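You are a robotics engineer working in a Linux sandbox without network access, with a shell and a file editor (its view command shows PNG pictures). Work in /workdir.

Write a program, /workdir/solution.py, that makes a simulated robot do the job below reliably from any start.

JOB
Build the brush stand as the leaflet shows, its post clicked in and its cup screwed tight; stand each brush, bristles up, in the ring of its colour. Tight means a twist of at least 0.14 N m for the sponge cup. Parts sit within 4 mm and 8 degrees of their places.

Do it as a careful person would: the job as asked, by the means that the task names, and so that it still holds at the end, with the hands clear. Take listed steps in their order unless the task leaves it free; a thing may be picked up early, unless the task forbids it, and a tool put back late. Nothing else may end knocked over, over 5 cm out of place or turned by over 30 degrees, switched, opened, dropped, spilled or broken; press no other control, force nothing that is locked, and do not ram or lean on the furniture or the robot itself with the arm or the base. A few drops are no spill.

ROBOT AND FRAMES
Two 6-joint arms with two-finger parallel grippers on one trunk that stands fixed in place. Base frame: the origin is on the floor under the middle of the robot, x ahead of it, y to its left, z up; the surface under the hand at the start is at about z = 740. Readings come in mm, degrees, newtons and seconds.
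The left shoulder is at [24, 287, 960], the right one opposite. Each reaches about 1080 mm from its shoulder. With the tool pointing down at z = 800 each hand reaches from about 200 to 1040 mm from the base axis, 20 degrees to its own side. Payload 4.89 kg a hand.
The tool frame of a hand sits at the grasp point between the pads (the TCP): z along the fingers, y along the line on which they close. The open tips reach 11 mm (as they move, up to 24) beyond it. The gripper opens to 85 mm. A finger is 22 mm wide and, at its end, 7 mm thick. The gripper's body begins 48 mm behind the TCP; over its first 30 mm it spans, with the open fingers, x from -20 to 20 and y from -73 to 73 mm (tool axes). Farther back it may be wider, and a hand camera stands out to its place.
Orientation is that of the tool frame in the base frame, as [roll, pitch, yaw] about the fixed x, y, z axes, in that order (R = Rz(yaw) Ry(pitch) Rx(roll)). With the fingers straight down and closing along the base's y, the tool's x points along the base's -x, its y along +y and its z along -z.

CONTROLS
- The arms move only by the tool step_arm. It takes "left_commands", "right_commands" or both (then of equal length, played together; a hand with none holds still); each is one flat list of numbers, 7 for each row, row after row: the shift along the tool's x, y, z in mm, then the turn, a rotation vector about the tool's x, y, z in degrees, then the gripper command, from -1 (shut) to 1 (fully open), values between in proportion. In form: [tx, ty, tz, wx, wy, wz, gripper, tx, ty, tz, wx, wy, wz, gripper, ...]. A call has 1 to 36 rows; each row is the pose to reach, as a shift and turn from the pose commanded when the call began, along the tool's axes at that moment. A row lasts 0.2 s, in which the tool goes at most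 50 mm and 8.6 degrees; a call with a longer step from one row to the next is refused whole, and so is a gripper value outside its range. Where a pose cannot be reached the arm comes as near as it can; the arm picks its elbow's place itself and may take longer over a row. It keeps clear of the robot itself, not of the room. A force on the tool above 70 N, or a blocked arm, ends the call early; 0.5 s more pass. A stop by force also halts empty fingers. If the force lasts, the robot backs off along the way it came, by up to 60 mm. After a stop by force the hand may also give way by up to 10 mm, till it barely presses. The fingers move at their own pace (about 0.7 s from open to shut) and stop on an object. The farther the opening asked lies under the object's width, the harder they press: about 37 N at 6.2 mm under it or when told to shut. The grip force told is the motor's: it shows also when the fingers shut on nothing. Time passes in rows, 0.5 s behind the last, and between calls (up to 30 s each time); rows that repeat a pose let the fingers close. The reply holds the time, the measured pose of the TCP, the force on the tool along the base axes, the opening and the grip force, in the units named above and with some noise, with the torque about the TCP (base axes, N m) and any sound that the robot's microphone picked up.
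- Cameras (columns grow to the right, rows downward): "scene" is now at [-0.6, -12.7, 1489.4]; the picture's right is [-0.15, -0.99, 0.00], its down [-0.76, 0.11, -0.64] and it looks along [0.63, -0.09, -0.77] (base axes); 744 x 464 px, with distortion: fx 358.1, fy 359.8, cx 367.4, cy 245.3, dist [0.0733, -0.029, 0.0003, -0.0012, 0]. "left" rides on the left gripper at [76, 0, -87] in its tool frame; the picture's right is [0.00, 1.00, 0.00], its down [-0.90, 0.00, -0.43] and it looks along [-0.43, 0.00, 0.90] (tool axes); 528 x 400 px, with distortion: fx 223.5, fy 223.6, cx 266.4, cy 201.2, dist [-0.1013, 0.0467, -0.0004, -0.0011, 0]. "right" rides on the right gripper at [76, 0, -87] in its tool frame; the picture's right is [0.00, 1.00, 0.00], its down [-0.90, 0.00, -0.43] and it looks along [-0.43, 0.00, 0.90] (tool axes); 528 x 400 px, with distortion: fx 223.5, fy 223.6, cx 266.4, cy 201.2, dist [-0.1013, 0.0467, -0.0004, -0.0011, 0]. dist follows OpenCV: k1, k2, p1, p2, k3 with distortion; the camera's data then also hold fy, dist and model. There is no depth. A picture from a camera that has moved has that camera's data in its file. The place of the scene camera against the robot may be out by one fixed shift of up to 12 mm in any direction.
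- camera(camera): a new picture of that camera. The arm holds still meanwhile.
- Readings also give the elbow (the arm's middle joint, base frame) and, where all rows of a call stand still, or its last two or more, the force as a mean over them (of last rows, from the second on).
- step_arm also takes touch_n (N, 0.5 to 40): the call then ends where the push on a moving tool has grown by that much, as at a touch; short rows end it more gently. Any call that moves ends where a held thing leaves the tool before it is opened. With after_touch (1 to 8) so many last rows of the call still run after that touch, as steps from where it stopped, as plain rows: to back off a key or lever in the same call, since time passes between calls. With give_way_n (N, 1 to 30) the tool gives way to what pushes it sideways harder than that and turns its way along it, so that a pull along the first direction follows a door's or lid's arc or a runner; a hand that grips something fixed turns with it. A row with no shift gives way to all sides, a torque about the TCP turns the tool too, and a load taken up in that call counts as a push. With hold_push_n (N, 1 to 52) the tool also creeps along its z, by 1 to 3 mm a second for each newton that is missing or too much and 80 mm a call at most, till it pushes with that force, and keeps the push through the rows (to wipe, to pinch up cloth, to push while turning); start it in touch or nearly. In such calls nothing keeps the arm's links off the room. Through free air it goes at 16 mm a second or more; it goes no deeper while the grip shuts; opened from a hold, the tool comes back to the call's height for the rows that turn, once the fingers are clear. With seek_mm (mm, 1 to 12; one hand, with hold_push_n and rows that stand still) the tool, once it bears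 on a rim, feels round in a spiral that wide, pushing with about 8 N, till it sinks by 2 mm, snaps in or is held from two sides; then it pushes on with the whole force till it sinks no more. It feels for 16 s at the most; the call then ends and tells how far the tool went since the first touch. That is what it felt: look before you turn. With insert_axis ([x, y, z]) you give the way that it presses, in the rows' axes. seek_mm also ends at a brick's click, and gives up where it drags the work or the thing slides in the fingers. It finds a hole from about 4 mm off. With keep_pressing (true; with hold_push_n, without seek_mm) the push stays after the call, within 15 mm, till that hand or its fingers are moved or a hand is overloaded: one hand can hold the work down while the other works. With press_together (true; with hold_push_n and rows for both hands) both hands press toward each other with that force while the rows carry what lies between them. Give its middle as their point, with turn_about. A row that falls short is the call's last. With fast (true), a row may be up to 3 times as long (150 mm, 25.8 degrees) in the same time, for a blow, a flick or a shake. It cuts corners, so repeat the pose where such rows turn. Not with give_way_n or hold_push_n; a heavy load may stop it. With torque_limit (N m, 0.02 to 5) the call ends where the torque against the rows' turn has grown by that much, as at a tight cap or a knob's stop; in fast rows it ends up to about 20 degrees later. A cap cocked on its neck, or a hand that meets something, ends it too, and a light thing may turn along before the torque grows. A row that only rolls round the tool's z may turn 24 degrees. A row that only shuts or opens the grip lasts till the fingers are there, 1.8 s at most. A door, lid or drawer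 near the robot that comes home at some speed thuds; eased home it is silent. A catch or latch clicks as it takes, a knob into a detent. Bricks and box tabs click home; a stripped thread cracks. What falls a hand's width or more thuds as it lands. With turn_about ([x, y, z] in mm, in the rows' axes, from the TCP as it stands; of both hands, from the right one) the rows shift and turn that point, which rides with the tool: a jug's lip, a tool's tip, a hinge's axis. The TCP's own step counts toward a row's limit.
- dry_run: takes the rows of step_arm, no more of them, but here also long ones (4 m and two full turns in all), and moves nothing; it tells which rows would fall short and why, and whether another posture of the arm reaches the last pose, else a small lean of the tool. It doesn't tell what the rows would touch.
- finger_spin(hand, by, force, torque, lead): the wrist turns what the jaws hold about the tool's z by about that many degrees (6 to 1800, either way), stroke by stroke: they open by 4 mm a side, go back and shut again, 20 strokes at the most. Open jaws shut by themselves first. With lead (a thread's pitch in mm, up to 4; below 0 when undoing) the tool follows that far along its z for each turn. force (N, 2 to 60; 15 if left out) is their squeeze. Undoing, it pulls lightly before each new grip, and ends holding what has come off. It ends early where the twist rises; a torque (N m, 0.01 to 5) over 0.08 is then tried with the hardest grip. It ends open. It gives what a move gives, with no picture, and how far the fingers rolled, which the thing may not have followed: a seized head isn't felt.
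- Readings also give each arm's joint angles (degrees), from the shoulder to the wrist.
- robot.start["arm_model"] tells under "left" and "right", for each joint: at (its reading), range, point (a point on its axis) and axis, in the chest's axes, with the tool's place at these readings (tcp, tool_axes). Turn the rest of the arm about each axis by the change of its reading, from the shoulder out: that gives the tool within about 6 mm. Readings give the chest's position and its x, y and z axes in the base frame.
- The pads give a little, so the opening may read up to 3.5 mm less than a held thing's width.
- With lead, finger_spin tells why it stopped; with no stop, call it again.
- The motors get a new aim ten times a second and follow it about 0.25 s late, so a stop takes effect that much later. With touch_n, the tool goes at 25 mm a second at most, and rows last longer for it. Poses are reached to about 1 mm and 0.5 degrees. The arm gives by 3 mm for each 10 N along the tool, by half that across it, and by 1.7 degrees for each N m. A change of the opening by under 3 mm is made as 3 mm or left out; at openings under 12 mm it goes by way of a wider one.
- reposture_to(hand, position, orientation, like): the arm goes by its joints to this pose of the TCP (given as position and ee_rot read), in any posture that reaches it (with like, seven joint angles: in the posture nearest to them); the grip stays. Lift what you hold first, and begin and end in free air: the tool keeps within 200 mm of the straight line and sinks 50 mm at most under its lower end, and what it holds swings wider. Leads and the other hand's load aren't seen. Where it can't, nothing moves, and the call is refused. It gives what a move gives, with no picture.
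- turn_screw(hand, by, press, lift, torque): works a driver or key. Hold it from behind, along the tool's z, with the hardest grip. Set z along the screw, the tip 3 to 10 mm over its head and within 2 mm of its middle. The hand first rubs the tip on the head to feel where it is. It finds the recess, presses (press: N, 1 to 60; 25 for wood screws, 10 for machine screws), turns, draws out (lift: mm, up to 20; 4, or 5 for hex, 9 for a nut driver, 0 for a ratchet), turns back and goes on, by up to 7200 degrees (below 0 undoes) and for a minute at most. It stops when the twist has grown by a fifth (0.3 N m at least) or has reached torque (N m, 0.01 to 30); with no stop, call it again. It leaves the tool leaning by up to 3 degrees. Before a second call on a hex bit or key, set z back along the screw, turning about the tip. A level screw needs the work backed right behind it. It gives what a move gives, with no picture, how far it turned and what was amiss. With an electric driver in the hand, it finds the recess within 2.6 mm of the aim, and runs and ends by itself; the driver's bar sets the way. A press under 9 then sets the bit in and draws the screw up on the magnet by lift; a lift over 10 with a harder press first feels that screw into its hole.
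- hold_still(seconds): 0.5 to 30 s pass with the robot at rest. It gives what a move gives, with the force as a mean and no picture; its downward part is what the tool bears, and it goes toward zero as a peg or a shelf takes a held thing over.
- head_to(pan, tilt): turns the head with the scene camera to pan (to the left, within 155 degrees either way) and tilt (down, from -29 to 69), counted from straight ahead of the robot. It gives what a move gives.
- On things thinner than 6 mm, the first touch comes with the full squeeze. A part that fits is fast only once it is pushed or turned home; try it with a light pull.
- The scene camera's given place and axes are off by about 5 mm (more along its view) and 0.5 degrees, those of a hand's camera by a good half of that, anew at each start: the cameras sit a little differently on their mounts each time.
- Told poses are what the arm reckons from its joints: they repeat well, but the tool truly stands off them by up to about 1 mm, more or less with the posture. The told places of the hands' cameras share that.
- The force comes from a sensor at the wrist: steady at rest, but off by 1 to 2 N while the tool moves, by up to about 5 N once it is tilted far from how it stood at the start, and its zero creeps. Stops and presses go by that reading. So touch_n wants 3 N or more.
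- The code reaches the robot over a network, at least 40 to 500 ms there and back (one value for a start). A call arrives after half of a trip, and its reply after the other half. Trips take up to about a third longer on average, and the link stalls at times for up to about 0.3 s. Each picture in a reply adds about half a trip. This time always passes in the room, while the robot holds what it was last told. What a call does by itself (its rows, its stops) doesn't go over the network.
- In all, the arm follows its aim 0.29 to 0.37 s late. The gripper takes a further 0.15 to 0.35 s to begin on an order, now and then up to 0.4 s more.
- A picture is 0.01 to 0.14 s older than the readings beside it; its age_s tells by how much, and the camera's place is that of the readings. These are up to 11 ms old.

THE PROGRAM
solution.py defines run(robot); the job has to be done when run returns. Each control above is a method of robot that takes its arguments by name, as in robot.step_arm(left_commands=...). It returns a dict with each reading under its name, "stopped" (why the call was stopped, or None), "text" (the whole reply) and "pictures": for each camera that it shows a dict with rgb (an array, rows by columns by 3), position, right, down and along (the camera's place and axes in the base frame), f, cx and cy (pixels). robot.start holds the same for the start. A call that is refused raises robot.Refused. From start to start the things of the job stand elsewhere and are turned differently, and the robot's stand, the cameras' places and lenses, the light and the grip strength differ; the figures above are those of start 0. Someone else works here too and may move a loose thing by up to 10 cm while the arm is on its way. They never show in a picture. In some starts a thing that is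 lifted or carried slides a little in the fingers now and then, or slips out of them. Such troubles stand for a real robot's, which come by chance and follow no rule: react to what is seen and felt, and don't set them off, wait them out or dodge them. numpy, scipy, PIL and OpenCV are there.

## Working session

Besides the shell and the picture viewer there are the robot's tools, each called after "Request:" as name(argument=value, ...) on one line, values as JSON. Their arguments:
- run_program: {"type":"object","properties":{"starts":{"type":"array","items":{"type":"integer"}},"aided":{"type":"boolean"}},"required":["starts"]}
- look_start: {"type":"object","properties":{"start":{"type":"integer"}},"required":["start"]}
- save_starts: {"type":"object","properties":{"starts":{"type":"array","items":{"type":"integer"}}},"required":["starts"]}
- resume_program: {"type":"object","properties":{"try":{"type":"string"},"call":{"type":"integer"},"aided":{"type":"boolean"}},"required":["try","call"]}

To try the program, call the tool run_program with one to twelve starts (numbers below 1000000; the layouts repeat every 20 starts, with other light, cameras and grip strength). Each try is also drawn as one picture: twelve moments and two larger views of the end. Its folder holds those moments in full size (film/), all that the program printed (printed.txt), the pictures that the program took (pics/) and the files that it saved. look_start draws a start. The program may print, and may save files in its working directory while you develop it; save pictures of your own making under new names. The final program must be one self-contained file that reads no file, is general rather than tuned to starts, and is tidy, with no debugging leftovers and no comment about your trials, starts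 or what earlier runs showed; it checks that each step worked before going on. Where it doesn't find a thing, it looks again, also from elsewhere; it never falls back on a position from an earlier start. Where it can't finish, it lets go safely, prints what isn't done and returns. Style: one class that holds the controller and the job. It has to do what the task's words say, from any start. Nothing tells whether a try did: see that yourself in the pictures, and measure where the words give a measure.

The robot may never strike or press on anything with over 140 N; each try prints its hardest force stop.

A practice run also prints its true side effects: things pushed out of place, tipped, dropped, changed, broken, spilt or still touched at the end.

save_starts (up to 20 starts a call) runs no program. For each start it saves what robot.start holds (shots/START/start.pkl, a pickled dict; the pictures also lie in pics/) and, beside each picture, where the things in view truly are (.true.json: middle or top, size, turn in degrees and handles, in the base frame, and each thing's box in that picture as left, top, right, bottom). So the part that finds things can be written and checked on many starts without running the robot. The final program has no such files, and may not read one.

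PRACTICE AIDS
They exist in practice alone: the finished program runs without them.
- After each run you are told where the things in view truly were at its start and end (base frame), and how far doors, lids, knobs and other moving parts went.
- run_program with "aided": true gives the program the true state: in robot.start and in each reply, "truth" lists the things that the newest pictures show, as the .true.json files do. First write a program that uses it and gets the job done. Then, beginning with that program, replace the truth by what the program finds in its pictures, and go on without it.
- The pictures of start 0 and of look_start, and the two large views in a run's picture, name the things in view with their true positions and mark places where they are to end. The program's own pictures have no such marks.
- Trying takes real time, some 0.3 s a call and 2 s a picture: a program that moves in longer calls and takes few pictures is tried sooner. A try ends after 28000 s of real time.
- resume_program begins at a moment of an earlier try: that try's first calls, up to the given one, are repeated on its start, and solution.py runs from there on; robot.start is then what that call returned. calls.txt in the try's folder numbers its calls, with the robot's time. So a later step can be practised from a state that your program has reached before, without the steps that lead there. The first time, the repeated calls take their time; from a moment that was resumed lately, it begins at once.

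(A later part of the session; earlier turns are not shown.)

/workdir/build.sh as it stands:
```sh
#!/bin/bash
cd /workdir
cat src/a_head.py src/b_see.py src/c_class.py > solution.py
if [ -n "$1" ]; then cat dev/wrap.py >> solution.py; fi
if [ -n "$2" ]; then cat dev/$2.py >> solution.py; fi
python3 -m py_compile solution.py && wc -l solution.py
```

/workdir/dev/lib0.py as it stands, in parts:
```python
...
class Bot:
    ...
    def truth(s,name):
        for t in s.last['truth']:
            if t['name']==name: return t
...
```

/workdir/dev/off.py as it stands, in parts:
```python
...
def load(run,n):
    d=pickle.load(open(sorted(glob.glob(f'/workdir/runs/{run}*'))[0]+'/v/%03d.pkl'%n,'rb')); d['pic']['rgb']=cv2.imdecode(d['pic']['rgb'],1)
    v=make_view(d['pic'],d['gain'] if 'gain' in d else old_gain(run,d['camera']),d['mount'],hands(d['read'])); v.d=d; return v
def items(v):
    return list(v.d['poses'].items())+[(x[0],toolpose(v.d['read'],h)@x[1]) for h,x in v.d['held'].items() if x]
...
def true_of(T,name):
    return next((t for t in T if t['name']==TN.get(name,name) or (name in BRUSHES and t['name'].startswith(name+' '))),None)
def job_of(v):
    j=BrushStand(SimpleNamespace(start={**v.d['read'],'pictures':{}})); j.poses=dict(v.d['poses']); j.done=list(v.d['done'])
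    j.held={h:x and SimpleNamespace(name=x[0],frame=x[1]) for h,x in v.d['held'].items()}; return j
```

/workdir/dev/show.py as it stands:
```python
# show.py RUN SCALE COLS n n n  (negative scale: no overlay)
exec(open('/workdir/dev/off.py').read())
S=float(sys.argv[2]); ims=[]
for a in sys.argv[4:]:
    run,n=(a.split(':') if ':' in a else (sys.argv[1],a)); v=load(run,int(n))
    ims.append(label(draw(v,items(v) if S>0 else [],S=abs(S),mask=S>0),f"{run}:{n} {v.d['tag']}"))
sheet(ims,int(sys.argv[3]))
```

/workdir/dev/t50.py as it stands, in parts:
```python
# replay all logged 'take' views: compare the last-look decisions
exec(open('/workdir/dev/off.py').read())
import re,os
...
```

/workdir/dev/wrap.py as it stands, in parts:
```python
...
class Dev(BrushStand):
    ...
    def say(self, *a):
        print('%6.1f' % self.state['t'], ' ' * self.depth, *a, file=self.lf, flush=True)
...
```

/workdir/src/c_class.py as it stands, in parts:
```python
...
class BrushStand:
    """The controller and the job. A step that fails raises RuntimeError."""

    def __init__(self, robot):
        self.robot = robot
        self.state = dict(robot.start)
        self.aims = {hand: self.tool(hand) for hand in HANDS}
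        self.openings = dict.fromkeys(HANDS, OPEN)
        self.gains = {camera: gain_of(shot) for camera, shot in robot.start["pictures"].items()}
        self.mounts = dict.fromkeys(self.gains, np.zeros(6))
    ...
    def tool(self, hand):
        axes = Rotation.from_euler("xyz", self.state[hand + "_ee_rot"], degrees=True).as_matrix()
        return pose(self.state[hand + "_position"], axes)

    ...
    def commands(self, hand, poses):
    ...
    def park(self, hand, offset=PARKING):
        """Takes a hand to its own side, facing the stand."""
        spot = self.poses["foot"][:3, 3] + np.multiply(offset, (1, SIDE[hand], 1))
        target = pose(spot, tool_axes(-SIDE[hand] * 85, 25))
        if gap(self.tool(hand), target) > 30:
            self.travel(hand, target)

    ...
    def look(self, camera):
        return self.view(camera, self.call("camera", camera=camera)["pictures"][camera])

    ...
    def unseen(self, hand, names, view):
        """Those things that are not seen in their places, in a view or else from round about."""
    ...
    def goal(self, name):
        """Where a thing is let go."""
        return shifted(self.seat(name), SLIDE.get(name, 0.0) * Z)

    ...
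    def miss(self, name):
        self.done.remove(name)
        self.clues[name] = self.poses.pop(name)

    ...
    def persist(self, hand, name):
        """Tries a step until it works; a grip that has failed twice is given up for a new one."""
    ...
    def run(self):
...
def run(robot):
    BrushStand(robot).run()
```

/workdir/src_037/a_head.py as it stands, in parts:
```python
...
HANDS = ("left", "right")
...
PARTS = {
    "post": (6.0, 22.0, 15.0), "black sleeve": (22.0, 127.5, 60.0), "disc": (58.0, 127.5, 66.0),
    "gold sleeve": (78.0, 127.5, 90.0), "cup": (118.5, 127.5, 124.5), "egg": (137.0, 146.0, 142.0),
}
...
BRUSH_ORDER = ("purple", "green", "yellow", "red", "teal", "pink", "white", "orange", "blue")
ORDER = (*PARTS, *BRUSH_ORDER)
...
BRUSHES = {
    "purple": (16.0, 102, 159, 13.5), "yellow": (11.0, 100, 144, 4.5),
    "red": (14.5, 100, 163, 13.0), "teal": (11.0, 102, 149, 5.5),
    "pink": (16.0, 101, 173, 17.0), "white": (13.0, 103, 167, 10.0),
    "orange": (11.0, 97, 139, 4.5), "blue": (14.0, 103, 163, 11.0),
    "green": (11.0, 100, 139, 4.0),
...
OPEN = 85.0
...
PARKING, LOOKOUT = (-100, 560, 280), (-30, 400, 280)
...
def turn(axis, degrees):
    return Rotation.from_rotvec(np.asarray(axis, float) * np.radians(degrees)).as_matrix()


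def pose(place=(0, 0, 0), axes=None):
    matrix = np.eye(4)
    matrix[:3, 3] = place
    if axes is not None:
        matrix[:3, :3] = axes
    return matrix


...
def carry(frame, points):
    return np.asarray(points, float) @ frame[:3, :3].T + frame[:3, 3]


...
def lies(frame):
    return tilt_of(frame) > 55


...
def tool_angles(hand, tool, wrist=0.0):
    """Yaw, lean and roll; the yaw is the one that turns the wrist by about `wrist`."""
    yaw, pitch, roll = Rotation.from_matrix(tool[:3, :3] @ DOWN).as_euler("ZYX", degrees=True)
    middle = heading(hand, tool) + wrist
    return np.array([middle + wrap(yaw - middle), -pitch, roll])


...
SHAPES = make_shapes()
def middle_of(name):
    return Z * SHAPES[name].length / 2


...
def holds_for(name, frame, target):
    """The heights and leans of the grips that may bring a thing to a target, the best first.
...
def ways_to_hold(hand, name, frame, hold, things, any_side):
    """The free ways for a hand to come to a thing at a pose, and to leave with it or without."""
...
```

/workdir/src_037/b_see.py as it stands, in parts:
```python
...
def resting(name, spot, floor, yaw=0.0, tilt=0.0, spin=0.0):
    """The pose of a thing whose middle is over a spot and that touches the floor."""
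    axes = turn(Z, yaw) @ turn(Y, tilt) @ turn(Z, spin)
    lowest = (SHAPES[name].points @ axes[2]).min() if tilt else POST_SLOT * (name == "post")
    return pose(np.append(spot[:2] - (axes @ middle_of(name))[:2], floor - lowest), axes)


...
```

```bash
cd /workdir && cat > dev/e17.py <<'E'
# drop statistics: NB brushes are let go in mid carry; failures are logged and passed over
NB, LIMIT = 5, 5200
def _experiment(job):
    rng = np.random.default_rng(int(job.robot.start['pictures']['scene']['rgb'].sum()) % 100000)
    drops = {str(n): int(rng.integers(1, 17)) for n in rng.choice(BRUSH_ORDER, NB, replace=False)}
    st = SimpleNamespace(rows=0)
    play0, persist0, call0 = job.play, job.persist, job.call
    class Enough(Exception): pass
    def call(control, **kw):
        if job.state['t'] > LIMIT and not any(job.held.values()): raise Enough('time')
        return call0(control, **kw)
    def play(hand, poses, **o):
        held = job.held[hand]
        if held and held.name in drops and job.tag.startswith('insert'):
            k = drops[held.name] - st.rows; st.rows += len(poses)
            if k < len(poses) or o:
                k = max(0, min(k, len(poses) - 1)); drops.pop(held.name); st.rows = 0
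                rows = job.commands(hand, poses + [poses[-1]] * 3)
                for i in range(k, len(poses) + 3): rows[hand + '_commands'][7 * i + 6] = 2 * (SHAPES[held.name].width + 18) / OPEN - 1
                job.call('step_arm', **rows); job.aims[hand] = job.tool(hand)
                job.say('DROP', held.name, 'tip at', (poses[k] @ held.frame)[:3, 3])
                return play0(hand, [job.aims[hand]] * 2)
        return play0(hand, poses, **o)
    def tr(name):
        t = [v for k, v in job.truth.items() if k.startswith(name + ' ')][0]
        return '%s yaw %s tilt %s age %.0f' % ((np.array(t[0]['centre']) - job.poses['foot'][:3, 3]).round(), t[0]['yaw'], t[0]['tilt'], job.state['t'] - t[1])
    def build():
        for rnd in range(2):
            for name in ORDER:
                hands = HANDS if name in PARTS else HANDS[::-1]
                if name in job.done: continue
                t0 = job.state['t']
                ok = any(job.persist(hand, name) for hand in hands)
                if name in BRUSHES: job.say('RESULT', rnd, name, 'ok' if ok else 'FAIL ' + tr(name), '%.0f s' % (job.state['t'] - t0))
                elif not ok: raise Enough('part failed')
            job.park("left"); job.park("right", LOOKOUT)
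            for name in job.unseen("right", [n for n in job.done if n == "egg" or n in BRUSHES], job.look("right")): job.miss(name)
            job.park("right")
            if len(job.done) == len(ORDER): return
    job.play, job.call, job.build = play, call, build
    import builtins
    globals()['print'] = lambda *a, **k: None if not k and str(a[0]).startswith('Trouble') else builtins.print(*a, **k)
    try: job.run()
    except Enough as e: print('END', e, len(job.done))
E
./build.sh dev e17
```

```text
1984 solution.py
```

Request:
run_program(starts=[260,261,262,263,264,265,266,267], aided=true)

```text
start 260: the program ran to its end; ended at 1909 s after 1291 calls; force stops 0; side effects: none; picture: runs/039_start260/film.png
truly, at the start (base frame, mm): black sleeve middle [475.0, 265.0, 774.0], turned -143.0 degrees; guide disc middle [630.0, 183.0, 766.0], turned -90.0 degrees; gold sleeve middle [521.0, 113.0, 776.0], turned -90.0 degrees; blending egg middle [463.0, 113.0, 783.0], turned -90.0 degrees; pink powder brush middle [649.0, -292.0, 832.0], turned -86.0 degrees; teal crease brush middle [496.0, -242.0, 820.0], turned -86.0 degrees; red blush brush middle [570.0, -237.0, 828.0], turned -86.0 degrees; yellow shadow brush middle [504.0, -362.0, 818.0], turned -86.0 degrees; purple buffing brush middle [579.0, -357.0, 826.0], turned -86.0 degrees; green brow brush middle [575.0, -297.0, 816.0], turned -86.0 degrees; blue contour brush middle [654.0, -352.0, 828.0], turned -86.0 degrees; orange smudge brush middle [500.0, -302.0, 816.0], turned -86.0 degrees; white highlight brush middle [645.0, -232.0, 830.0], turned -86.0 degrees; gold post middle [525.0, 261.0, 805.0], turned -90.0 degrees; sponge cup middle [495.0, 178.0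, 769.0], turned -90.0 degrees; parts board middle [578.0, 183.0, 748.0], turned -90.0 degrees
truly, at the end (base frame, mm): guide disc middle [576.0, -50.0, 808.0], turned -90.0 degrees; gold sleeve middle [572.0, -50.0, 838.0], turned -78.0 degrees; blending egg middle [572.0, -51.0, 905.0], turned -90.0 degrees; pink powder brush middle [515.0, -29.0, 832.0], turned 137.0 degrees; teal crease brush middle [541.0, 1.0, 820.0], turned -90.0 degrees; red blush brush middle [582.0, 9.0, 828.0], turned -40.0 degrees; yellow shadow brush middle [618.0, -11.0, 818.0], turned 74.0 degrees; purple buffing brush middle [633.0, -50.0, 826.0], turned 80.0 degrees; green brow brush middle [617.0, -89.0, 816.0], turned -41.0 degrees; blue contour brush middle [582.0, -110.0, 828.0], turned 58.0 degrees; orange smudge brush middle [542.0, -102.0, 816.0], turned 34.0 degrees; white highlight brush middle [516.0, -71.0, 830.0], turned -17.0 degrees; sponge cup middle [572.0, -50.0, 872.0], turned -162.0 degrees; purple pyjama shorts middle [610.0, -911.0, 773.0], its own corners (two of the hem, then the upper outer ends) [[559.0, -903.0, 741.0], [565.0, -1022.0, 741.0], [674.0, -1035.0, 745.0], [699.0, -885.0, 743.0]], the middle of its top edge [628.0, -990.0, 741.0], 18% lying open; brush block middle [574.0, -297.0, 758.0], turned -86.0 degrees; parts board middle [578.0, 183.0, 748.0], turned -90.0 degrees
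The stand is built and every brush stands in its ring.
real 1217 cpu 150

start 261: the program ran to its end; ended at 1802 s after 1465 calls; force stops 0; side effects: none; picture: runs/039_start261/film.png
truly, at the start (base frame, mm): black sleeve middle [446.0, 270.0, 774.0], turned 137.0 degrees; guide disc middle [634.0, 233.0, 766.0], turned -91.0 degrees; gold sleeve middle [495.0, 239.0, 776.0], turned 170.0 degrees; blending egg middle [466.0, 167.0, 783.0], turned -91.0 degrees; pink powder brush middle [619.0, -222.0, 832.0], turned -85.0 degrees; teal crease brush middle [465.0, -175.0, 820.0], turned -85.0 degrees; red blush brush middle [540.0, -169.0, 828.0], turned -85.0 degrees; yellow shadow brush middle [475.0, -295.0, 818.0], turned -85.0 degrees; purple buffing brush middle [550.0, -288.0, 826.0], turned -85.0 degrees; green brow brush middle [545.0, -229.0, 816.0], turned -85.0 degrees; blue contour brush middle [624.0, -282.0, 828.0], turned -85.0 degrees; orange smudge brush middle [470.0, -235.0, 816.0], turned -85.0 degrees; white highlight brush middle [614.0, -163.0, 830.0], turned -85.0 degrees; gold post middle [531.0, 313.0, 805.0], turned -91.0 degrees; sponge cup middle [440.0, 365.0, 758.0], turned 44.0 degrees; parts board middle [582.0, 234.0, 748.0], turned -91.0 degrees
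truly, at the end (base frame, mm): guide disc middle [576.0, 0.0, 808.0], turned -89.0 degrees; gold sleeve middle [572.0, -1.0, 838.0], turned 126.0 degrees; blending egg middle [572.0, 0.0, 905.0], turned -107.0 degrees; pink powder brush middle [514.0, 15.0, 833.0], turned -17.0 degrees; teal crease brush middle [542.0, 52.0, 820.0], turned 75.0 degrees; red blush brush middle [583.0, 59.0, 828.0], turned 44.0 degrees; yellow shadow brush middle [618.0, 38.0, 818.0], turned 145.0 degrees; purple buffing brush middle [632.0, 0.0, 826.0], turned -60.0 degrees; green brow brush middle [618.0, -40.0, 816.0], turned -37.0 degrees; blue contour brush middle [582.0, -59.0, 828.0], turned -56.0 degrees; orange smudge brush middle [542.0, -52.0, 816.0], turned 30.0 degrees; white highlight brush middle [515.0, -21.0, 830.0], turned 4.0 degrees; sponge cup middle [572.0, 0.0, 872.0], turned -86.0 degrees; purple pyjama shorts middle [610.0, -861.0, 773.0], its own corners (two of the hem, then the upper outer ends) [[559.0, -853.0, 741.0], [565.0, -972.0, 741.0], [674.0, -985.0, 745.0], [699.0, -835.0, 743.0]], the middle of its top edge [628.0, -940.0, 741.0], 18% lying open; brush block middle [545.0, -229.0, 758.0], turned -85.0 degrees; parts board middle [582.0, 234.0, 748.0], turned -91.0 degrees
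The stand is built and every brush stands in its ring.
real 1306 cpu 191

start 262: the program ran to its end; ended at 2457 s after 2040 calls; force stops 0; side effects: none; picture: runs/039_start262/film.png
truly, at the start (base frame, mm): black sleeve middle [416.0, 342.0, 774.0], turned -166.0 degrees; guide disc middle [586.0, 260.0, 766.0], turned -88.0 degrees; gold sleeve middle [397.0, 244.0, 776.0], turned 68.0 degrees; blending egg middle [420.0, 185.0, 783.0], turned -88.0 degrees; pink powder brush middle [590.0, -223.0, 832.0], turned -87.0 degrees; teal crease brush middle [437.0, -171.0, 820.0], turned -87.0 degrees; red blush brush middle [512.0, -167.0, 828.0], turned -87.0 degrees; yellow shadow brush middle [444.0, -291.0, 818.0], turned -87.0 degrees; purple buffing brush middle [519.0, -287.0, 826.0], turned -87.0 degrees; green brow brush middle [515.0, -227.0, 816.0], turned -87.0 degrees; blue contour brush middle [594.0, -282.0, 828.0], turned -87.0 degrees; orange smudge brush middle [440.0, -231.0, 816.0], turned -87.0 degrees; white highlight brush middle [587.0, -163.0, 830.0], turned -87.0 degrees; gold post middle [479.0, 335.0, 805.0], turned -88.0 degrees; sponge cup middle [451.0, 251.0, 769.0], turned -88.0 degrees; brush block middle [515.0, -227.0, 758.0], turned -87.0 degrees
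truly, at the end (base frame, mm): guide disc middle [526.0, 0.0, 808.0], turned -90.0 degrees; gold sleeve middle [522.0, 0.0, 838.0], turned 68.0 degrees; blending egg middle [522.0, 0.0, 906.0], turned -97.0 degrees; pink powder brush middle [466.0, 21.0, 832.0], turned -20.0 degrees; teal crease brush middle [493.0, 53.0, 820.0], turned -105.0 degrees; red blush brush middle [533.0, 60.0, 828.0], turned -19.0 degrees; yellow shadow brush middle [568.0, 39.0, 818.0], turned 137.0 degrees; purple buffing brush middle [583.0, 1.0, 826.0], turned -45.0 degrees; green brow brush middle [569.0, -38.0, 816.0], turned 5.0 degrees; blue contour brush middle [594.0, -282.0, 828.0], turned -87.0 degrees; orange smudge brush middle [440.0, -231.0, 816.0], turned -87.0 degrees; white highlight brush middle [408.0, -566.0, 748.0], turned -180.0 degrees; sponge cup middle [522.0, 0.0, 873.0], turned -130.0 degrees; purple pyjama shorts middle [560.0, -861.0, 773.0], its own corners (two of the hem, then the upper outer ends) [[509.0, -853.0, 741.0], [515.0, -972.0, 741.0], [624.0, -985.0, 745.0], [649.0, -835.0, 743.0]], the middle of its top edge [578.0, -940.0, 741.0], 18% lying open; parts board middle [534.0, 258.0, 748.0], turned -88.0 degrees; brush block middle [515.0, -227.0, 758.0], turned -87.0 degrees
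Not in place: white, orange, blue.
The post is no longer clicked in.
real 1571 cpu 197

start 263: the program ran to its end; ended at 5155 s after 4578 calls; force stops 0; side effects: none; picture: runs/039_start263/film.png
truly, at the start (base frame, mm): black sleeve middle [582.0, 180.0, 774.0], turned -113.0 degrees; guide disc middle [739.0, 256.0, 766.0], turned -99.0 degrees; gold sleeve middle [809.0, 112.0, 776.0], turned 133.0 degrees; blending egg middle [561.0, 120.0, 783.0], turned -90.0 degrees; pink powder brush middle [732.0, -304.0, 832.0], turned -89.0 degrees; teal crease brush middle [581.0, -247.0, 820.0], turned -89.0 degrees; red blush brush middle [656.0, -245.0, 828.0], turned -89.0 degrees; yellow shadow brush middle [583.0, -367.0, 818.0], turned -89.0 degrees; purple buffing brush middle [658.0, -365.0, 826.0], turned -89.0 degrees; green brow brush middle [657.0, -305.0, 816.0], turned -89.0 degrees; blue contour brush middle [733.0, -364.0, 828.0], turned -89.0 degrees; orange smudge brush middle [582.0, -307.0, 816.0], turned -89.0 degrees; white highlight brush middle [731.0, -244.0, 830.0], turned -89.0 degrees; gold post middle [623.0, 268.0, 805.0], turned -90.0 degrees; sponge cup middle [686.0, 119.0, 769.0], turned 69.0 degrees; brush block middle [657.0, -306.0, 758.0], turned -89.0 degrees
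truly, at the end (base frame, mm): guide disc middle [676.0, -50.0, 808.0], turned -90.0 degrees; gold sleeve middle [673.0, -50.0, 838.0], turned 115.0 degrees; blending egg middle [672.0, -51.0, 905.0], turned -106.0 degrees; pink powder brush middle [615.0, -30.0, 832.0], turned -78.0 degrees; teal crease brush middle [642.0, 2.0, 820.0], turned -89.0 degrees; red blush brush middle [682.0, 9.0, 828.0], turned -43.0 degrees; yellow shadow brush middle [718.0, -12.0, 818.0], turned 30.0 degrees; purple buffing brush middle [645.0, -314.0, 786.0], turned -151.0 degrees; green brow brush middle [718.0, -88.0, 816.0], turned -85.0 degrees; blue contour brush middle [682.0, -109.0, 828.0], turned -44.0 degrees; orange smudge brush middle [642.0, -102.0, 816.0], turned 16.0 degrees; white highlight brush middle [616.0, -70.0, 830.0], turned 0.0 degrees; sponge cup middle [672.0, -50.0, 872.0], turned 57.0 degrees; brush block middle [656.0, -306.0, 758.0], turned -89.0 degrees; purple pyjama shorts middle [710.0, -911.0, 773.0], its own corners (two of the hem, then the upper outer ends) [[659.0, -903.0, 741.0], [665.0, -1022.0, 741.0], [774.0, -1035.0, 745.0], [799.0, -885.0, 743.0]], the middle of its top edge [728.0, -990.0, 741.0], 18% lying open; parts board middle [676.0, 190.0, 748.0], turned -90.0 degrees
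Not in place: purple.
real 3298 cpu 743

start 264: the program ran to its end; ended at 4074 s after 3304 calls; force stops 0; side effects: none; picture: runs/039_start264/film.png
truly, at the start (base frame, mm): black sleeve middle [612.0, 217.0, 774.0], turned -96.0 degrees; guide disc middle [729.0, 198.0, 766.0], turned -87.0 degrees; gold sleeve middle [624.0, 122.0, 776.0], turned -87.0 degrees; blending egg middle [547.0, 183.0, 783.0], turned -72.0 degrees; pink powder brush middle [740.0, -276.0, 832.0], turned -92.0 degrees; teal crease brush middle [591.0, -212.0, 820.0], turned -92.0 degrees; red blush brush middle [666.0, -214.0, 828.0], turned -92.0 degrees; yellow shadow brush middle [588.0, -332.0, 818.0], turned -92.0 degrees; purple buffing brush middle [663.0, -334.0, 826.0], turned -92.0 degrees; green brow brush middle [665.0, -274.0, 816.0], turned -92.0 degrees; blue contour brush middle [738.0, -336.0, 828.0], turned -92.0 degrees; orange smudge brush middle [590.0, -272.0, 816.0], turned -92.0 degrees; white highlight brush middle [741.0, -216.0, 830.0], turned -92.0 degrees; gold post middle [621.0, 270.0, 805.0], turned -87.0 degrees; sponge cup middle [533.0, 316.0, 758.0], turned -165.0 degrees; parts board middle [677.0, 195.0, 748.0], turned -87.0 degrees
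truly, at the end (base frame, mm): guide disc middle [674.0, -48.0, 808.0], turned -90.0 degrees; gold sleeve middle [669.0, -47.0, 838.0], turned -102.0 degrees; blending egg middle [667.0, -43.0, 906.0], turned -87.0 degrees; pink powder brush middle [615.0, -29.0, 832.0], turned -76.0 degrees; teal crease brush middle [641.0, 3.0, 820.0], turned -77.0 degrees; red blush brush middle [682.0, 10.0, 828.0], turned 121.0 degrees; yellow shadow brush middle [716.0, -10.0, 818.0], turned -166.0 degrees; purple buffing brush middle [690.0, -257.0, 786.0], turned -21.0 degrees; green brow brush middle [716.0, -87.0, 816.0], turned -114.0 degrees; blue contour brush middle [738.0, -336.0, 828.0], turned -92.0 degrees; orange smudge brush middle [590.0, -272.0, 816.0], turned -92.0 degrees; white highlight brush middle [637.0, -117.0, 841.0], turned -72.0 degrees; sponge cup middle [668.0, -46.0, 873.0], turned -89.0 degrees; purple pyjama shorts middle [710.0, -911.0, 773.0], its own corners (two of the hem, then the upper outer ends) [[659.0, -903.0, 741.0], [665.0, -1022.0, 741.0], [774.0, -1035.0, 745.0], [799.0, -885.0, 743.0]], the middle of its top edge [728.0, -990.0, 741.0], 18% lying open; parts board middle [677.0, 195.0, 748.0], turned -87.0 degrees; brush block middle [664.0, -274.0, 758.0], turned -92.0 degrees
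Not in place: purple, white, orange, blue.
The post is no longer clicked in.
real 2553 cpu 462

start 265: the program ran to its end; ended at 2528 s after 2069 calls; force stops 0; side effects: none; picture: runs/039_start265/film.png
truly, at the start (base frame, mm): black sleeve middle [437.0, 69.0, 774.0], turned 94.0 degrees; guide disc middle [593.0, 247.0, 766.0], turned -14.0 degrees; gold sleeve middle [397.0, 218.0, 776.0], turned -23.0 degrees; blending egg middle [495.0, 58.0, 783.0], turned -53.0 degrees; pink powder brush middle [590.0, -348.0, 832.0], turned -95.0 degrees; teal crease brush middle [445.0, -276.0, 820.0], turned -95.0 degrees; red blush brush middle [520.0, -282.0, 828.0], turned -95.0 degrees; yellow shadow brush middle [435.0, -396.0, 818.0], turned -95.0 degrees; purple buffing brush middle [510.0, -402.0, 826.0], turned -95.0 degrees; green brow brush middle [515.0, -342.0, 816.0], turned -95.0 degrees; blue contour brush middle [585.0, -408.0, 828.0], turned -95.0 degrees; orange smudge brush middle [440.0, -336.0, 816.0], turned -95.0 degrees; white highlight brush middle [595.0, -289.0, 830.0], turned -95.0 degrees; gold post middle [455.0, 206.0, 805.0], turned -81.0 degrees; sponge cup middle [439.0, 119.0, 769.0], turned -81.0 degrees; parts board middle [520.0, 138.0, 748.0], turned -81.0 degrees
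truly, at the end (base frame, mm): guide disc middle [526.0, -100.0, 808.0], turned -91.0 degrees; gold sleeve middle [522.0, -100.0, 838.0], turned -26.0 degrees; blending egg middle [523.0, -100.0, 906.0], turned -63.0 degrees; pink powder brush middle [667.0, -369.0, 772.0], turned 94.0 degrees; teal crease brush middle [493.0, -48.0, 820.0], turned -73.0 degrees; red blush brush middle [533.0, -41.0, 828.0], turned -53.0 degrees; yellow shadow brush middle [568.0, -61.0, 818.0], turned 150.0 degrees; purple buffing brush middle [583.0, -100.0, 826.0], turned -43.0 degrees; green brow brush middle [568.0, -138.0, 816.0], turned 10.0 degrees; blue contour brush middle [585.0, -408.0, 828.0], turned -95.0 degrees; orange smudge brush middle [440.0, -336.0, 816.0], turned -95.0 degrees; white highlight brush middle [595.0, -289.0, 830.0], turned -95.0 degrees; sponge cup middle [522.0, -100.0, 873.0], turned 108.0 degrees; purple pyjama shorts middle [560.0, -961.0, 773.0], its own corners (two of the hem, then the upper outer ends) [[509.0, -952.0, 741.0], [516.0, -1072.0, 741.0], [624.0, -1084.0, 745.0], [650.0, -935.0, 743.0]], the middle of its top edge [579.0, -1039.0, 741.0], 18% lying open; brush block middle [514.0, -343.0, 758.0], turned -95.0 degrees; parts board middle [520.0, 138.0, 748.0], turned -81.0 degrees
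Not in place: pink, white, orange, blue.
The post is no longer clicked in.
real 1525 cpu 194

start 266: the program ran to its end; ended at 2259 s after 1492 calls; force stops 0; side effects: none; picture: runs/039_start266/film.png
truly, at the start (base frame, mm): black sleeve middle [456.0, 168.0, 774.0], turned 132.0 degrees; guide disc middle [623.0, 108.0, 766.0], turned -84.0 degrees; gold sleeve middle [438.0, 88.0, 776.0], turned -113.0 degrees; blending egg middle [465.0, 20.0, 783.0], turned -84.0 degrees; pink powder brush middle [642.0, -376.0, 832.0], turned -88.0 degrees; teal crease brush middle [490.0, -321.0, 820.0], turned -88.0 degrees; red blush brush middle [565.0, -318.0, 828.0], turned -88.0 degrees; yellow shadow brush middle [494.0, -441.0, 818.0], turned -88.0 degrees; purple buffing brush middle [569.0, -438.0, 826.0], turned -88.0 degrees; green brow brush middle [567.0, -378.0, 816.0], turned -88.0 degrees; blue contour brush middle [644.0, -436.0, 828.0], turned -88.0 degrees; orange smudge brush middle [492.0, -381.0, 816.0], turned -88.0 degrees; white highlight brush middle [640.0, -316.0, 830.0], turned -88.0 degrees; gold post middle [510.0, 174.0, 805.0], turned -84.0 degrees; sponge cup middle [489.0, 88.0, 769.0], turned -84.0 degrees; brush block middle [567.0, -379.0, 758.0], turned -88.0 degrees
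truly, at the end (base frame, mm): guide disc middle [575.0, -149.0, 808.0], turned -89.0 degrees; gold sleeve middle [571.0, -149.0, 838.0], turned -142.0 degrees; blending egg middle [571.0, -148.0, 905.0], turned -100.0 degrees; pink powder brush middle [514.0, -128.0, 832.0], turned -146.0 degrees; teal crease brush middle [540.0, -97.0, 820.0], turned -75.0 degrees; red blush brush middle [582.0, -89.0, 828.0], turned -43.0 degrees; yellow shadow brush middle [618.0, -110.0, 818.0], turned 166.0 degrees; purple buffing brush middle [631.0, -149.0, 826.0], turned 75.0 degrees; green brow brush middle [618.0, -189.0, 816.0], turned -40.0 degrees; blue contour brush middle [582.0, -207.0, 828.0], turned 17.0 degrees; orange smudge brush middle [542.0, -200.0, 816.0], turned 48.0 degrees; white highlight brush middle [515.0, -170.0, 830.0], turned -76.0 degrees; sponge cup middle [571.0, -149.0, 872.0], turned -64.0 degrees; purple pyjama shorts middle [610.0, -1011.0, 773.0], its own corners (two of the hem, then the upper outer ends) [[559.0, -1002.0, 741.0], [566.0, -1122.0, 741.0], [674.0, -1134.0, 745.0], [700.0, -985.0, 743.0]], the middle of its top edge [629.0, -1089.0, 741.0], 18% lying open; parts board middle [572.0, 103.0, 748.0], turned -84.0 degrees; brush block middle [567.0, -379.0, 758.0], turned -88.0 degrees
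The stand is built and every brush stands in its ring.
real 1429 cpu 199

start 267: the program ran to its end; ended at 2858 s after 2093 calls; force stops 0; side effects: none; picture: runs/039_start267/film.png
truly, at the start (base frame, mm): black sleeve middle [486.0, 382.0, 774.0], turned -45.0 degrees; guide disc middle [674.0, 319.0, 766.0], turned -81.0 degrees; gold sleeve middle [578.0, 233.0, 776.0], turned -81.0 degrees; blending egg middle [520.0, 224.0, 783.0], turned -81.0 degrees; pink powder brush middle [693.0, -213.0, 832.0], turned -104.0 degrees; teal crease brush middle [561.0, -119.0, 820.0], turned -104.0 degrees; red blush brush middle [634.0, -137.0, 828.0], turned -104.0 degrees; yellow shadow brush middle [533.0, -236.0, 818.0], turned -104.0 degrees; purple buffing brush middle [606.0, -254.0, 826.0], turned -104.0 degrees; green brow brush middle [620.0, -196.0, 816.0], turned -104.0 degrees; blue contour brush middle [679.0, -272.0, 828.0], turned -104.0 degrees; orange smudge brush middle [547.0, -178.0, 816.0], turned -104.0 degrees; white highlight brush middle [707.0, -155.0, 830.0], turned -104.0 degrees; gold post middle [558.0, 380.0, 805.0], turned -81.0 degrees; sponge cup middle [488.0, 315.0, 769.0], turned 125.0 degrees; brush block middle [620.0, -196.0, 758.0], turned -104.0 degrees
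truly, at the end (base frame, mm): guide disc middle [626.0, 50.0, 808.0], turned -91.0 degrees; gold sleeve middle [622.0, 50.0, 838.0], turned -98.0 degrees; blending egg middle [621.0, 51.0, 905.0], turned -84.0 degrees; pink powder brush middle [565.0, 72.0, 832.0], turned -25.0 degrees; teal crease brush middle [592.0, 102.0, 820.0], turned 119.0 degrees; red blush brush middle [633.0, 110.0, 828.0], turned -16.0 degrees; yellow shadow brush middle [668.0, 89.0, 818.0], turned -164.0 degrees; purple buffing brush middle [682.0, 49.0, 826.0], turned -45.0 degrees; green brow brush middle [667.0, 10.0, 816.0], turned 134.0 degrees; blue contour brush middle [631.0, -9.0, 828.0], turned 47.0 degrees; orange smudge brush middle [591.0, -2.0, 816.0], turned -16.0 degrees; white highlight brush middle [565.0, 31.0, 830.0], turned -15.0 degrees; sponge cup middle [622.0, 50.0, 872.0], turned 112.0 degrees; parts board middle [623.0, 311.0, 748.0], turned -81.0 degrees; purple pyjama shorts middle [660.0, -811.0, 773.0], its own corners (two of the hem, then the upper outer ends) [[609.0, -803.0, 741.0], [615.0, -922.0, 741.0], [724.0, -935.0, 745.0], [749.0, -785.0, 743.0]], the middle of its top edge [678.0, -890.0, 741.0], 18% lying open; brush block middle [620.0, -196.0, 758.0], turned -104.0 degrees
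The stand is built and every brush stands in its ring.
real 1823 cpu 318
```

```bash
cd /workdir; for d in runs/039_start*; do echo "== $d"; grep -E "DROP|RESULT.*FAIL|heard: .*pop|press_home|! (install|recover)" $d/log.txt | sed 's/  */ /g' | sed 's/RuntimeError//' | grep -v "left the fingers" | awk '{t=$1; $1=""; if ($0!=p) {if(n>1) print "    x"n; print t,$0; n=0}; n++; p=$0}' | cut -c1-170 | head -32; done
```

```text
== runs/039_start260
568.0  DROP purple tip at [ 589.3 -291. 954.5]
938.1  DROP yellow tip at [ 503.7 -361. 954.6]
1042.3  ! recover ('the right hand was held up')
1296.3  DROP pink tip at [515.1 -29.5 954.5]
1581.5  DROP white tip at [531.2 -86.7 854.5]
1710.3  DROP blue tip at [ 631.3 -265.2 854.5]
== runs/039_start261
658.9  DROP red tip at [580.6 39.8 974.5]
894.3  DROP teal tip at [497.3 -80.5 874.5]
1130.9  DROP pink tip at [ 619.2 -223.8 875.4]
1435.6  DROP orange tip at [ 471.7 -229.9 855.2]
1623.6  DROP blue tip at [ 598.7 -136.7 854.5]
== runs/039_start262
424.6  ! install ('the egg is not where it was')
609.2  DROP green tip at [569.1 -39.8 954.5]
1149.8  DROP teal tip at [488.6 51. 854.5]
1268.6  DROP white tip at [480.8 -38.7 854.5]
1273.3  . step r [466.5 -32.3 915.9] [90.8 57.1 -0.8] F [-0.5 0.9 17.2] g 13.6 31.9 ['heard: pop']
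1281.0  ! install ('the white does not go in')
1302.7  > press_home left
1309.1  ! press_home ('the cup is not where it was')
1309.1  ! recover ('the cup is not where it was')
1322.2  > press_home left
1328.8  ! press_home ('the cup is not where it was')
1328.8  ! recover ('the cup is not where it was')
1379.3  > press_home right
1384.8  ! press_home ('the cup is not where it was')
1384.8  ! recover ('the cup is not where it was')
1400.8  > press_home right
1406.5  ! press_home ('the cup is not where it was')
1406.5  ! recover ('the cup is not where it was')
1421.0  > press_home right
1426.6  ! press_home ('the cup is not where it was')
1426.6  ! recover ('the cup is not where it was')
1442.5  > press_home right
1448.1  ! press_home ('the cup is not where it was')
1448.1  ! recover ('the cup is not where it was')
1462.7  > press_home right
1468.2  ! press_home ('the cup is not where it was')
1468.2  ! recover ('the cup is not where it was')
1474.5  RESULT 0 white FAIL [-114. -565. 8.] yaw -180.0 tilt 89 age 0 228 s
1493.6  > press_home left
1500.4  ! press_home ('the cup is not where it was')
1500.4  ! recover ('the cup is not where it was')
1513.0  > press_home left
== runs/039_start263
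617.6  DROP purple tip at [ 661.6 -346.2 955. ]
756.1  ! install ('there is no free way to take the purple')
    x9
1772.5  RESULT 0 purple FAIL [ -27. -263. 46.] yaw -151.0 tilt 88 age 0 1192 s
1802.1  DROP green tip at [718.1 -89.6 904.5]
1897.6  DROP yellow tip at [689.5 -94.5 974.5]
2162.4  ! install ('the yellow is not where it was')
2239.8  ! install ('there is no free way to take the yellow')
    x3
3098.2  DROP pink tip at [ 732.4 -304.5 954.5]
3527.8  DROP blue tip at [ 721. -294.8 854.5]
3774.5  ! install ('there is no free way to take the purple')
    x10
5122.0  RESULT 1 purple FAIL [ -27. -263. 46.] yaw -151.0 tilt 88 age 0 1366 s
== runs/039_start264
616.6  DROP purple tip at [ 663.7 -333.7 954.5]
753.6  ! install ('there is no free way to take the purple')
    x9
1718.2  RESULT 0 purple FAIL [ 19. -207. 46.] yaw -21.0 tilt 88 age 0 1133 s
1739.6  DROP green tip at [ 666.2 -273.1 867.9]
1968.4  DROP red tip at [ 666.5 -214.4 974.5]
2369.5  DROP white tip at [640.4 -97. 854.5]
2509.2  . step r [ 626.5 -127.3 853.3] [-9.4 52.2 36.3] F [-0.3 -1.1 1.9] g 13.3 30.1 {'touch_n': 6} stopped in row 4 (right hand): TOUCH ['heard: pop']
2514.5  ! install ('the white does not come up')
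2537.9  > press_home left
2545.4  ! press_home ('the cup is not where it was')
2545.4  ! recover ('the cup is not where it was')
2560.6  > press_home left
2568.2  ! press_home ('the cup is not where it was')
2568.2  ! recover ('the cup is not where it was')
2583.4  > press_home left
2591.1  ! press_home ('the cup is not where it was')
2591.1  ! recover ('the cup is not where it was')
2619.9  > press_home right
2626.6  ! press_home ('the cup is not where it was')
2626.6  ! recover ('the cup is not where it was')
2644.0  > press_home right
2650.8  ! press_home ('the cup is not where it was')
2650.8  ! recover ('the cup is not where it was')
2668.1  > press_home right
2674.9  ! press_home ('the cup is not where it was')
2674.9  ! recover ('the cup is not where it was')
2692.2  > press_home right
2699.2  ! press_home ('the cup is not where it was')
2699.2  ! recover ('the cup is not where it was')
2716.5  > press_home right
2723.2  ! press_home ('the cup is not where it was')
== runs/039_start265
558.8  DROP green tip at [ 516. -342. 954.5]
842.3  DROP teal tip at [ 456.6 -218.5 954.5]
1006.8  DROP pink tip at [465.4 -78.1 937.8]
1010.4  . step r [455.8 -84.2 913.4] [29.6 54.9 -0.4] F [ 0. -0.2 0.8] g 19.2 40.9 ['heard: pop']
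1031.1  ! install ('the pink does not go in')
1049.3  > press_home left
1055.9  ! press_home ('the cup is not where it was')
1055.9  ! recover ('the cup is not where it was')
1086.0  > press_home left
1092.4  ! press_home ('the cup is not where it was')
1092.4  ! recover ('the cup is not where it was')
1126.3  > press_home right
1132.2  ! press_home ('the cup is not where it was')
1132.2  ! recover ('the cup is not where it was')
1146.4  > press_home right
1152.5  ! press_home ('the cup is not where it was')
1152.5  ! recover ('the cup is not where it was')
1165.3  > press_home right
1171.3  ! press_home ('the cup is not where it was')
1171.3  ! recover ('the cup is not where it was')
1184.2  > press_home right
1190.1  ! press_home ('the cup is not where it was')
1190.1  ! recover ('the cup is not where it was')
1204.3  > press_home right
1210.4  ! press_home ('the cup is not where it was')
1210.4  ! recover ('the cup is not where it was')
1216.6  RESULT 0 pink FAIL [ 145. -269. 32.] yaw 94.0 tilt 103 age 0 233 s
1233.8  > press_home left
1240.1  ! press_home ('the cup is not where it was')
1240.1  ! recover ('the cup is not where it was')
1252.8  > press_home left
1260.1  ! press_home ('the cup is not where it was')
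== runs/039_start266
588.7  DROP purple tip at [ 631.7 -148.6 939. ]
882.9  DROP green tip at [ 567.5 -379.5 868.4]
1309.5  DROP teal tip at [ 511.4 -227. 954.5]
1505.3  DROP pink tip at [ 641.7 -376.2 937.2]
1732.8  DROP white tip at [ 623.8 -295.3 854.5]
== runs/039_start267
589.9  DROP purple tip at [681.7 49.1 937.8]
665.5  DROP green tip at [652.4 -52.4 954.5]
1084.4  DROP teal tip at [ 561.5 -119.1 868.3]
1390.8  DROP pink tip at [ 658.9 -134.5 954.5]
1558.5  ! install ('the pink is not where it was')
    x4
2258.3  DROP blue tip at [ 661.7 -159.3 854.5]
2744.2  ! install ('the red was not found')
```

```bash
cd /workdir; awk '$1>3700 && $1<3790' runs/039_start263/log.txt | grep -v "\. step\|> choose\|< choose" | cut -c1-200 | tail -42
```

```text
3720.5  * view 342 right
3720.5  > unseen right ['egg', 'green', 'yellow', 'red', 'teal', 'pink', 'white', 'orange', 'blue']
3726.9   * view 343 right
3739.3   * view 344 right
3744.5   * view 345 right
3744.5    score [('egg', 0.68), ('green', -0.02), ('yellow', 0.29), ('red', -0.03), ('teal', 0.06), ('pink', 0.03), ('white', -0.09), ('orange', 0.33), ('blue', 0.26)]
3744.5  < unseen [] cpu 0.6
3755.8  > install right purple
3755.8   > fetch right purple
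3755.8    > study right purple
3765.1     * view 346 right
3769.9     * view 347 right
3774.5     * view 348 right
3774.5     > pin_down purple
3774.5      > sightings purple
3774.5         [(1.24, [644, -314, 787], 89), (1.23, [644, -314, 788], 89), (1.23, [644, -314, 787], 89), (1.22, [644, -314, 788], 89), (1.22, [644, -314, 788], 89), (1.22, [644, -314, 788], 89), (0.8
3774.5     < pin_down True cpu 3.0 purple [ 644.4 -313.6  785.5] yaw 119.1 tilt 87.7 | err [-0.6  0.4 -0.5] yaw -61.0 tilt 88
3774.5    < study True cpu 3.3 purple [ 644.4 -313.6  785.5] yaw 119.1 tilt 87.7 | err [-0.6  0.4 -0.5] yaw -61.0 tilt 88
3774.5    > take right purple
3774.5        []
3774.5    < take  cpu 1.9 purple [ 644.4 -313.6  785.5] yaw 119.1 tilt 87.7 | err [-0.6  0.4 -0.5] yaw -61.0 tilt 88
3774.5    > set_aside right purple
3774.5        []
3774.5        []
3774.5        []
3774.5        []
3774.5        []
3774.5        []
3774.5        []
3774.5        []
3774.5        []
3774.5        []
3774.5        []
3774.5        []
3774.5     > take right purple
3774.5     < take  cpu 0.0 purple [ 644.4 -313.6  785.5] yaw 119.1 tilt 87.7 | err [-0.6  0.4 -0.5] yaw -61.0 tilt 88
3774.5    < set_aside False cpu 16.9 purple [ 644.4 -313.6  785.5] yaw 119.1 tilt 87.7 | err [-0.6  0.4 -0.5] yaw -61.0 tilt 88
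3774.5    > make_room right purple
3774.5    < make_room False cpu 0.0 purple [ 644.4 -313.6  785.5] yaw 119.1 tilt 87.7 | err [-0.6  0.4 -0.5] yaw -61.0 tilt 88
3774.5   ! fetch RuntimeError('there is no free way to take the purple')
3774.5  ! install RuntimeError('there is no free way to take the purple')
3774.5  > recover right purple False
```

```bash
cd /workdir && cat > dev/t51.py <<'E'
exec(open('/workdir/dev/off.py').read())
run,n,name,hand=sys.argv[1],int(sys.argv[2]),sys.argv[3],sys.argv[4]
v=load(run,n); j=job_of(v); t=true_of(v.d['truth'].values(),name)
if len(sys.argv)>5:
    x,y,z,yaw,tilt=map(float,sys.argv[5].split(',')); j.poses[name]=pose((x,y,z),turn(Z,yaw)@turn(Y,tilt))@pose(-middle_of(name))
print({k:np.round(f[:3,3]).astype(int).tolist() for k,f in j.poses.items()})
def rep(frame,target):
    for hold in holds_for(name,frame,target):
        takes=ways_to_hold(hand,name,frame,hold,j.poses,True); puts=ways_to_hold(hand,name,target,hold,j.poses,not lies(target))
        if takes or not lies(target): print('  ',np.round(hold,1),'takes',[(w.yaw,np.round(tool_angles(hand,w.tool)).astype(int).tolist()) for w in takes][:6],'puts',[w.yaw for w in puts])
print('direct'); rep(j.poses[name],j.goal(name))
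spot=carry(j.poses['board'],(0,0,16))
for yaw in (0,180,60):
    print('board',yaw); rep(resting(name,spot,spot[2],yaw,SHAPES[name].tilts[0]),j.goal(name))
E
python3 dev/t51.py 039_start263 348 purple right 644.4,-313.6,785.5,119.1,87.7 | cut -c1-220; awk '$2>3774 && $2<3776' runs/039_start263/calls.txt | head -3
```

```text
{'table': [0, 0, 740], 'foot': [672, -52, 740], 'block': [656, -306, 740], 'board': [676, 190, 740], 'leaflet': [840, -51, 740], 'post': [672, -52, 746], 'black sleeve': [672, -52, 762], 'disc': [672, -52, 798], 'gold sl
direct
   [85.  45.  24.1] takes [(0, [119, -43, 0])] puts [150, 165]
   [85.  35.  26.2] takes [(0, [119, -53, 0])] puts [150, 165]
   [85.  55.  22.4] takes [(0, [119, -33, 0])] puts [135, 225]
   [85. 25. 29.] takes [(0, [119, -63, 0])] puts [165]
   [85.  65.  20.7] takes [(0, [119, -23, 0])] puts []
board 0
   [85.  45.  24.1] takes [(0, [0, -43, 0])] puts [150, 165]
   [85.  35.  26.2] takes [] puts [150, 165]
   [85.  55.  22.4] takes [(0, [0, -33, 0])] puts [135, 225]
   [85. 25. 29.] takes [] puts [165]
   [85.  65.  20.7] takes [(0, [0, -23, 0])] puts []
board 180
   [85.  45.  24.1] takes [(0, [180, -43, 0])] puts [150, 165]
   [85.  35.  26.2] takes [(0, [180, -53, 0])] puts [150, 165]
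   [85.  55.  22.4] takes [(0, [180, -33, 0])] puts [135, 225]
   [85. 25. 29.] takes [(0, [180, -63, 0])] puts [165]
   [85.  65.  20.7] takes [(0, [180, -23, 0])] puts []
board 60
   [85.  45.  24.1] takes [(0, [60, -43, 0])] puts [150, 165]
   [85.  35.  26.2] takes [(0, [60, -53, 0])] puts [150, 165]
   [85.  55.  22.4] takes [(0, [60, -33, 0])] puts [135, 225]
   [85. 25. 29.] takes [(0, [60, -63, 0])] puts [165]
   [85.  65.  20.7] takes [(0, [60, -23, 0])] puts []
2901 3774.5 s step_arm
2902 3774.9 s camera
```

```bash
cd /workdir && sed -n 2900,3000p runs/039_start263/calls.txt | awk '{print $4}' | uniq -c | head; grep -n -A3 "> choose_grasp right purple" runs/039_start263/log.txt | head -8 | cut -c1-200; grep "view" runs/039_start263/log.txt | awk '$1>740 && $1<757'; cat > dev/t52.py <<'E'
exec(open('/workdir/dev/off.py').read())
run,n,name=sys.argv[1],int(sys.argv[2]),sys.argv[3]
v=load(run,n); j=job_of(v)
for hand in HANDS:
  for lean in (45,35,55,25,65):
    for depth in (15,24):
        print(hand,lean,depth,[w.yaw for w in ways_to_hold(hand,name,j.goal(name),(85,lean,depth),j.poses,True)])
E
python3 dev/t52.py 039_start263 $(grep "view" runs/039_start263/log.txt | awk '$1>740 && $1<757{n=$4} END{print n}') purple
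```

```text
      1 dry_run
      1 step_arm
      1 camera
     86 dry_run
      1 step_arm
      1 dry_run
      3 step_arm
      2 dry_run
      3 step_arm
      1 camera
548: 590.3     > choose_grasp right purple
549- 590.3        [(np.float64(0.08), array([90., 45.,  0.]), 40.0), (np.float64(0.1), array([119.9,  45. ,   0. ]), 40.0)]
550- 590.3     < choose_grasp  cpu 1.4
551- 595.6     . step r [ 656.9 -422.8 1020.2] [90.3 44.9 -0.3] F [-0.8  0.4 -0.7] g 39.6 0.0   
--
677: 756.1     > choose_grasp right purple
678- 756.1        []
679- 756.1     < choose_grasp  cpu 0.2
 743.2     * view 82 right
 750.6     * view 83 right
 756.1     * view 84 right
left 45 15 [105, 120, 180, 195, 210, 225, 240, 255, 270]
left 45 24 [105, 120, 180, 195, 210, 225, 240, 255, 270]
left 35 15 [105, 120, 180, 195, 210, 225, 240, 255]
left 35 24 [105, 120, 180, 195, 210, 225, 240, 255]
left 55 15 [105, 120, 225, 240, 255, 270]
left 55 24 [105, 120, 225, 240, 255, 270, 285]
left 25 15 []
left 25 24 []
left 65 15 [120, 240, 255, 270, 285]
left 65 24 [120, 240, 255, 270, 285]
right 45 15 [105, 120, 135, 150, 165, 225, 240, 255, 270]
right 45 24 [105, 120, 135, 150, 165, 225, 240, 255, 270]
right 35 15 [105, 120, 135, 150, 165, 225, 240, 255]
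right 35 24 [105, 120, 135, 150, 165, 225, 240, 255]
right 55 15 [105, 120, 135, 225, 240, 255, 270]
right 55 24 [105, 120, 135, 225, 240, 255, 270, 285]
right 25 15 []
right 25 24 []
right 65 15 [120, 240, 255, 270, 285]
right 65 24 [120, 240, 255, 270, 285]
```

```bash
cd /workdir && awk '$1>2490 && $1<2546' runs/039_start264/log.txt | grep -v "> choose\|< choose\|> measure" | cut -c1-190 | tail -42; grep "view" runs/039_start262/log.txt | awk '$1>1302 && $1<1310'; grep "view" runs/039_start265/log.txt | awk '$1>1049 && $1<1057'
```

```text
2499.6     . step r [ 579.7 -158.8  882.6] [-10.1  52.2  37.4] F [-0.2 -0.5  2.9] g 37.2 0.0   
2499.6     * view 255 right
2502.6     . step r [ 604.7 -140.8  865.7] [-10.1  52.2  37.4] F [-0.7 -0.7  2.1] g 37.2 0.0 {'touch_n': 5}  
2502.6     * view 256 right
2505.4     . step r [ 625.9 -125.7  851.4] [-10.1  52.2  37.4] F [-0.2 -1.7  2.2] g 37.2 0.1 {'touch_n': 5}  
2505.4     * view 257 right
2507.8     . step r [ 626.1 -126.4  851. ] [-9.7 52.2 36.6] F [-0.8 -3.4  2.2] g 13.3 29.4   
2507.8    < take  cpu 1.8
2509.2    . step r [ 626.5 -127.3  853.3] [-9.4 52.2 36.3] F [-0.3 -1.1  1.9] g 13.3 30.1 {'touch_n': 6} stopped in row 4 (right hand): TOUCH ['heard: pop']
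2510.7    . step r [ 626.2 -126.1  850.8] [-10.   52.3  37.5] F [-0.1 -1.6  2.1] g 13.3 29.9   
2510.7    > release right
2512.4     . step r [ 626.2 -125.8  851. ] [-10.   52.3  37.4] F [ 0.2 -0.6  1.9] g 37.2 0.1   
2514.5     . step r [ 578.8 -158.1  882.7] [-10.   52.3  37.4] F [ 0.2 -0.5  1.2] g 37.2 0.0   
2514.5    < release  cpu 0.0
2514.5   ! fetch RuntimeError('the white does not come up')
2514.5  ! install RuntimeError('the white does not come up')
2514.5  > recover right white False
2516.6   . step r [ 532.3 -190.2  914.1] [-10.   52.3  37.5] F [ 0.4 -0.4  1.7] g 37.2 0.1   
2518.8   . step r [ 531.5 -189.9 1020. ] [-10.1  52.3  37.7] F [ 0.2 -0.8  2. ] g 37.2 0.1   
2524.0   . step r [ 571.  -608.8 1018.7] [84.9 25.4  0.1] F [-0.3 -0.1  0.7] g 37.2 0.1   
2525.5   . step r [ 570.7 -608.9 1019.8] [84.9 24.9  0. ] F [-0.5 -0.4  0.3] g 37.2 0.1   
2527.8   . step r [ 570.7 -608.9 1019.7] [84.9 24.9  0. ] F [ 0.  -0.2  0.5] g 84.8 0.0   
2527.8   > find_stand left
2529.9    . step l [ 571.4  510.9 1025.4] [-85.   24.9  -0.2] F [0.3 0.4 0.9] g 85.2 0.0   
2533.9    . step l [ 664.   -42.8 1024.3] [-39.9  10.1   0.1] F [ 0.3 -0.4  0.4] g 85.2 0.1   
2533.9    * view 258 left
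2537.9    . step l [ 662.5  -51.3 1024.3] [20.  10.1  0.2] F [ 0.5 -0.5  1.1] g 85.2 0.0   
2537.9    * view 259 left
2537.9    > locate disc ['foot', 'post', 'black sleeve', 'gold sleeve', 'cup', 'egg', 'green', 'yellow', 'red', 'teal', 'pink']
2537.9    < locate  cpu 1.0 
2537.9   < find_stand  cpu 1.1 
2537.9   > press_home left
2537.9    > take left cup
2537.9        [(np.float64(0.91), array([-44.9,  -0. ,   0. ]), 65), (np.float64(0.91), array([-44.9,  -0. ,   0. ]), 65)]
2543.8     . step l [ 669.1  -46.7 1024.2] [-45.1   0.2   0. ] F [-0.2 -0.4  1.1] g 65.3 0.0   
2545.4     . step l [669.4 -46.5 955.9] [-45.    0.2   0. ] F [-0.2 -0.1  1.2] g 65.3 0.0   
2545.4     * view 260 left
2545.4     < measure False cpu 0.0 cup [669.2 -46.7 872. ] yaw 0.1 tilt 0.0 | err [ 1.2 -0.7 -1. ] yaw 1.0 tilt 2
2545.4    ! take RuntimeError('the cup is not where it was')
2545.4   ! press_home RuntimeError('the cup is not where it was')
2545.4  ! recover RuntimeError('the cup is not where it was')
2545.4  > recover right white True
1302.7    * view 159 left
1309.1     * view 160 left
1049.3    * view 138 left
1055.9     * view 139 left
```

```bash
cd /workdir && python3 dev/show.py 039_start264 1.2 3 257 259 260
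```

```text
(no output)
```

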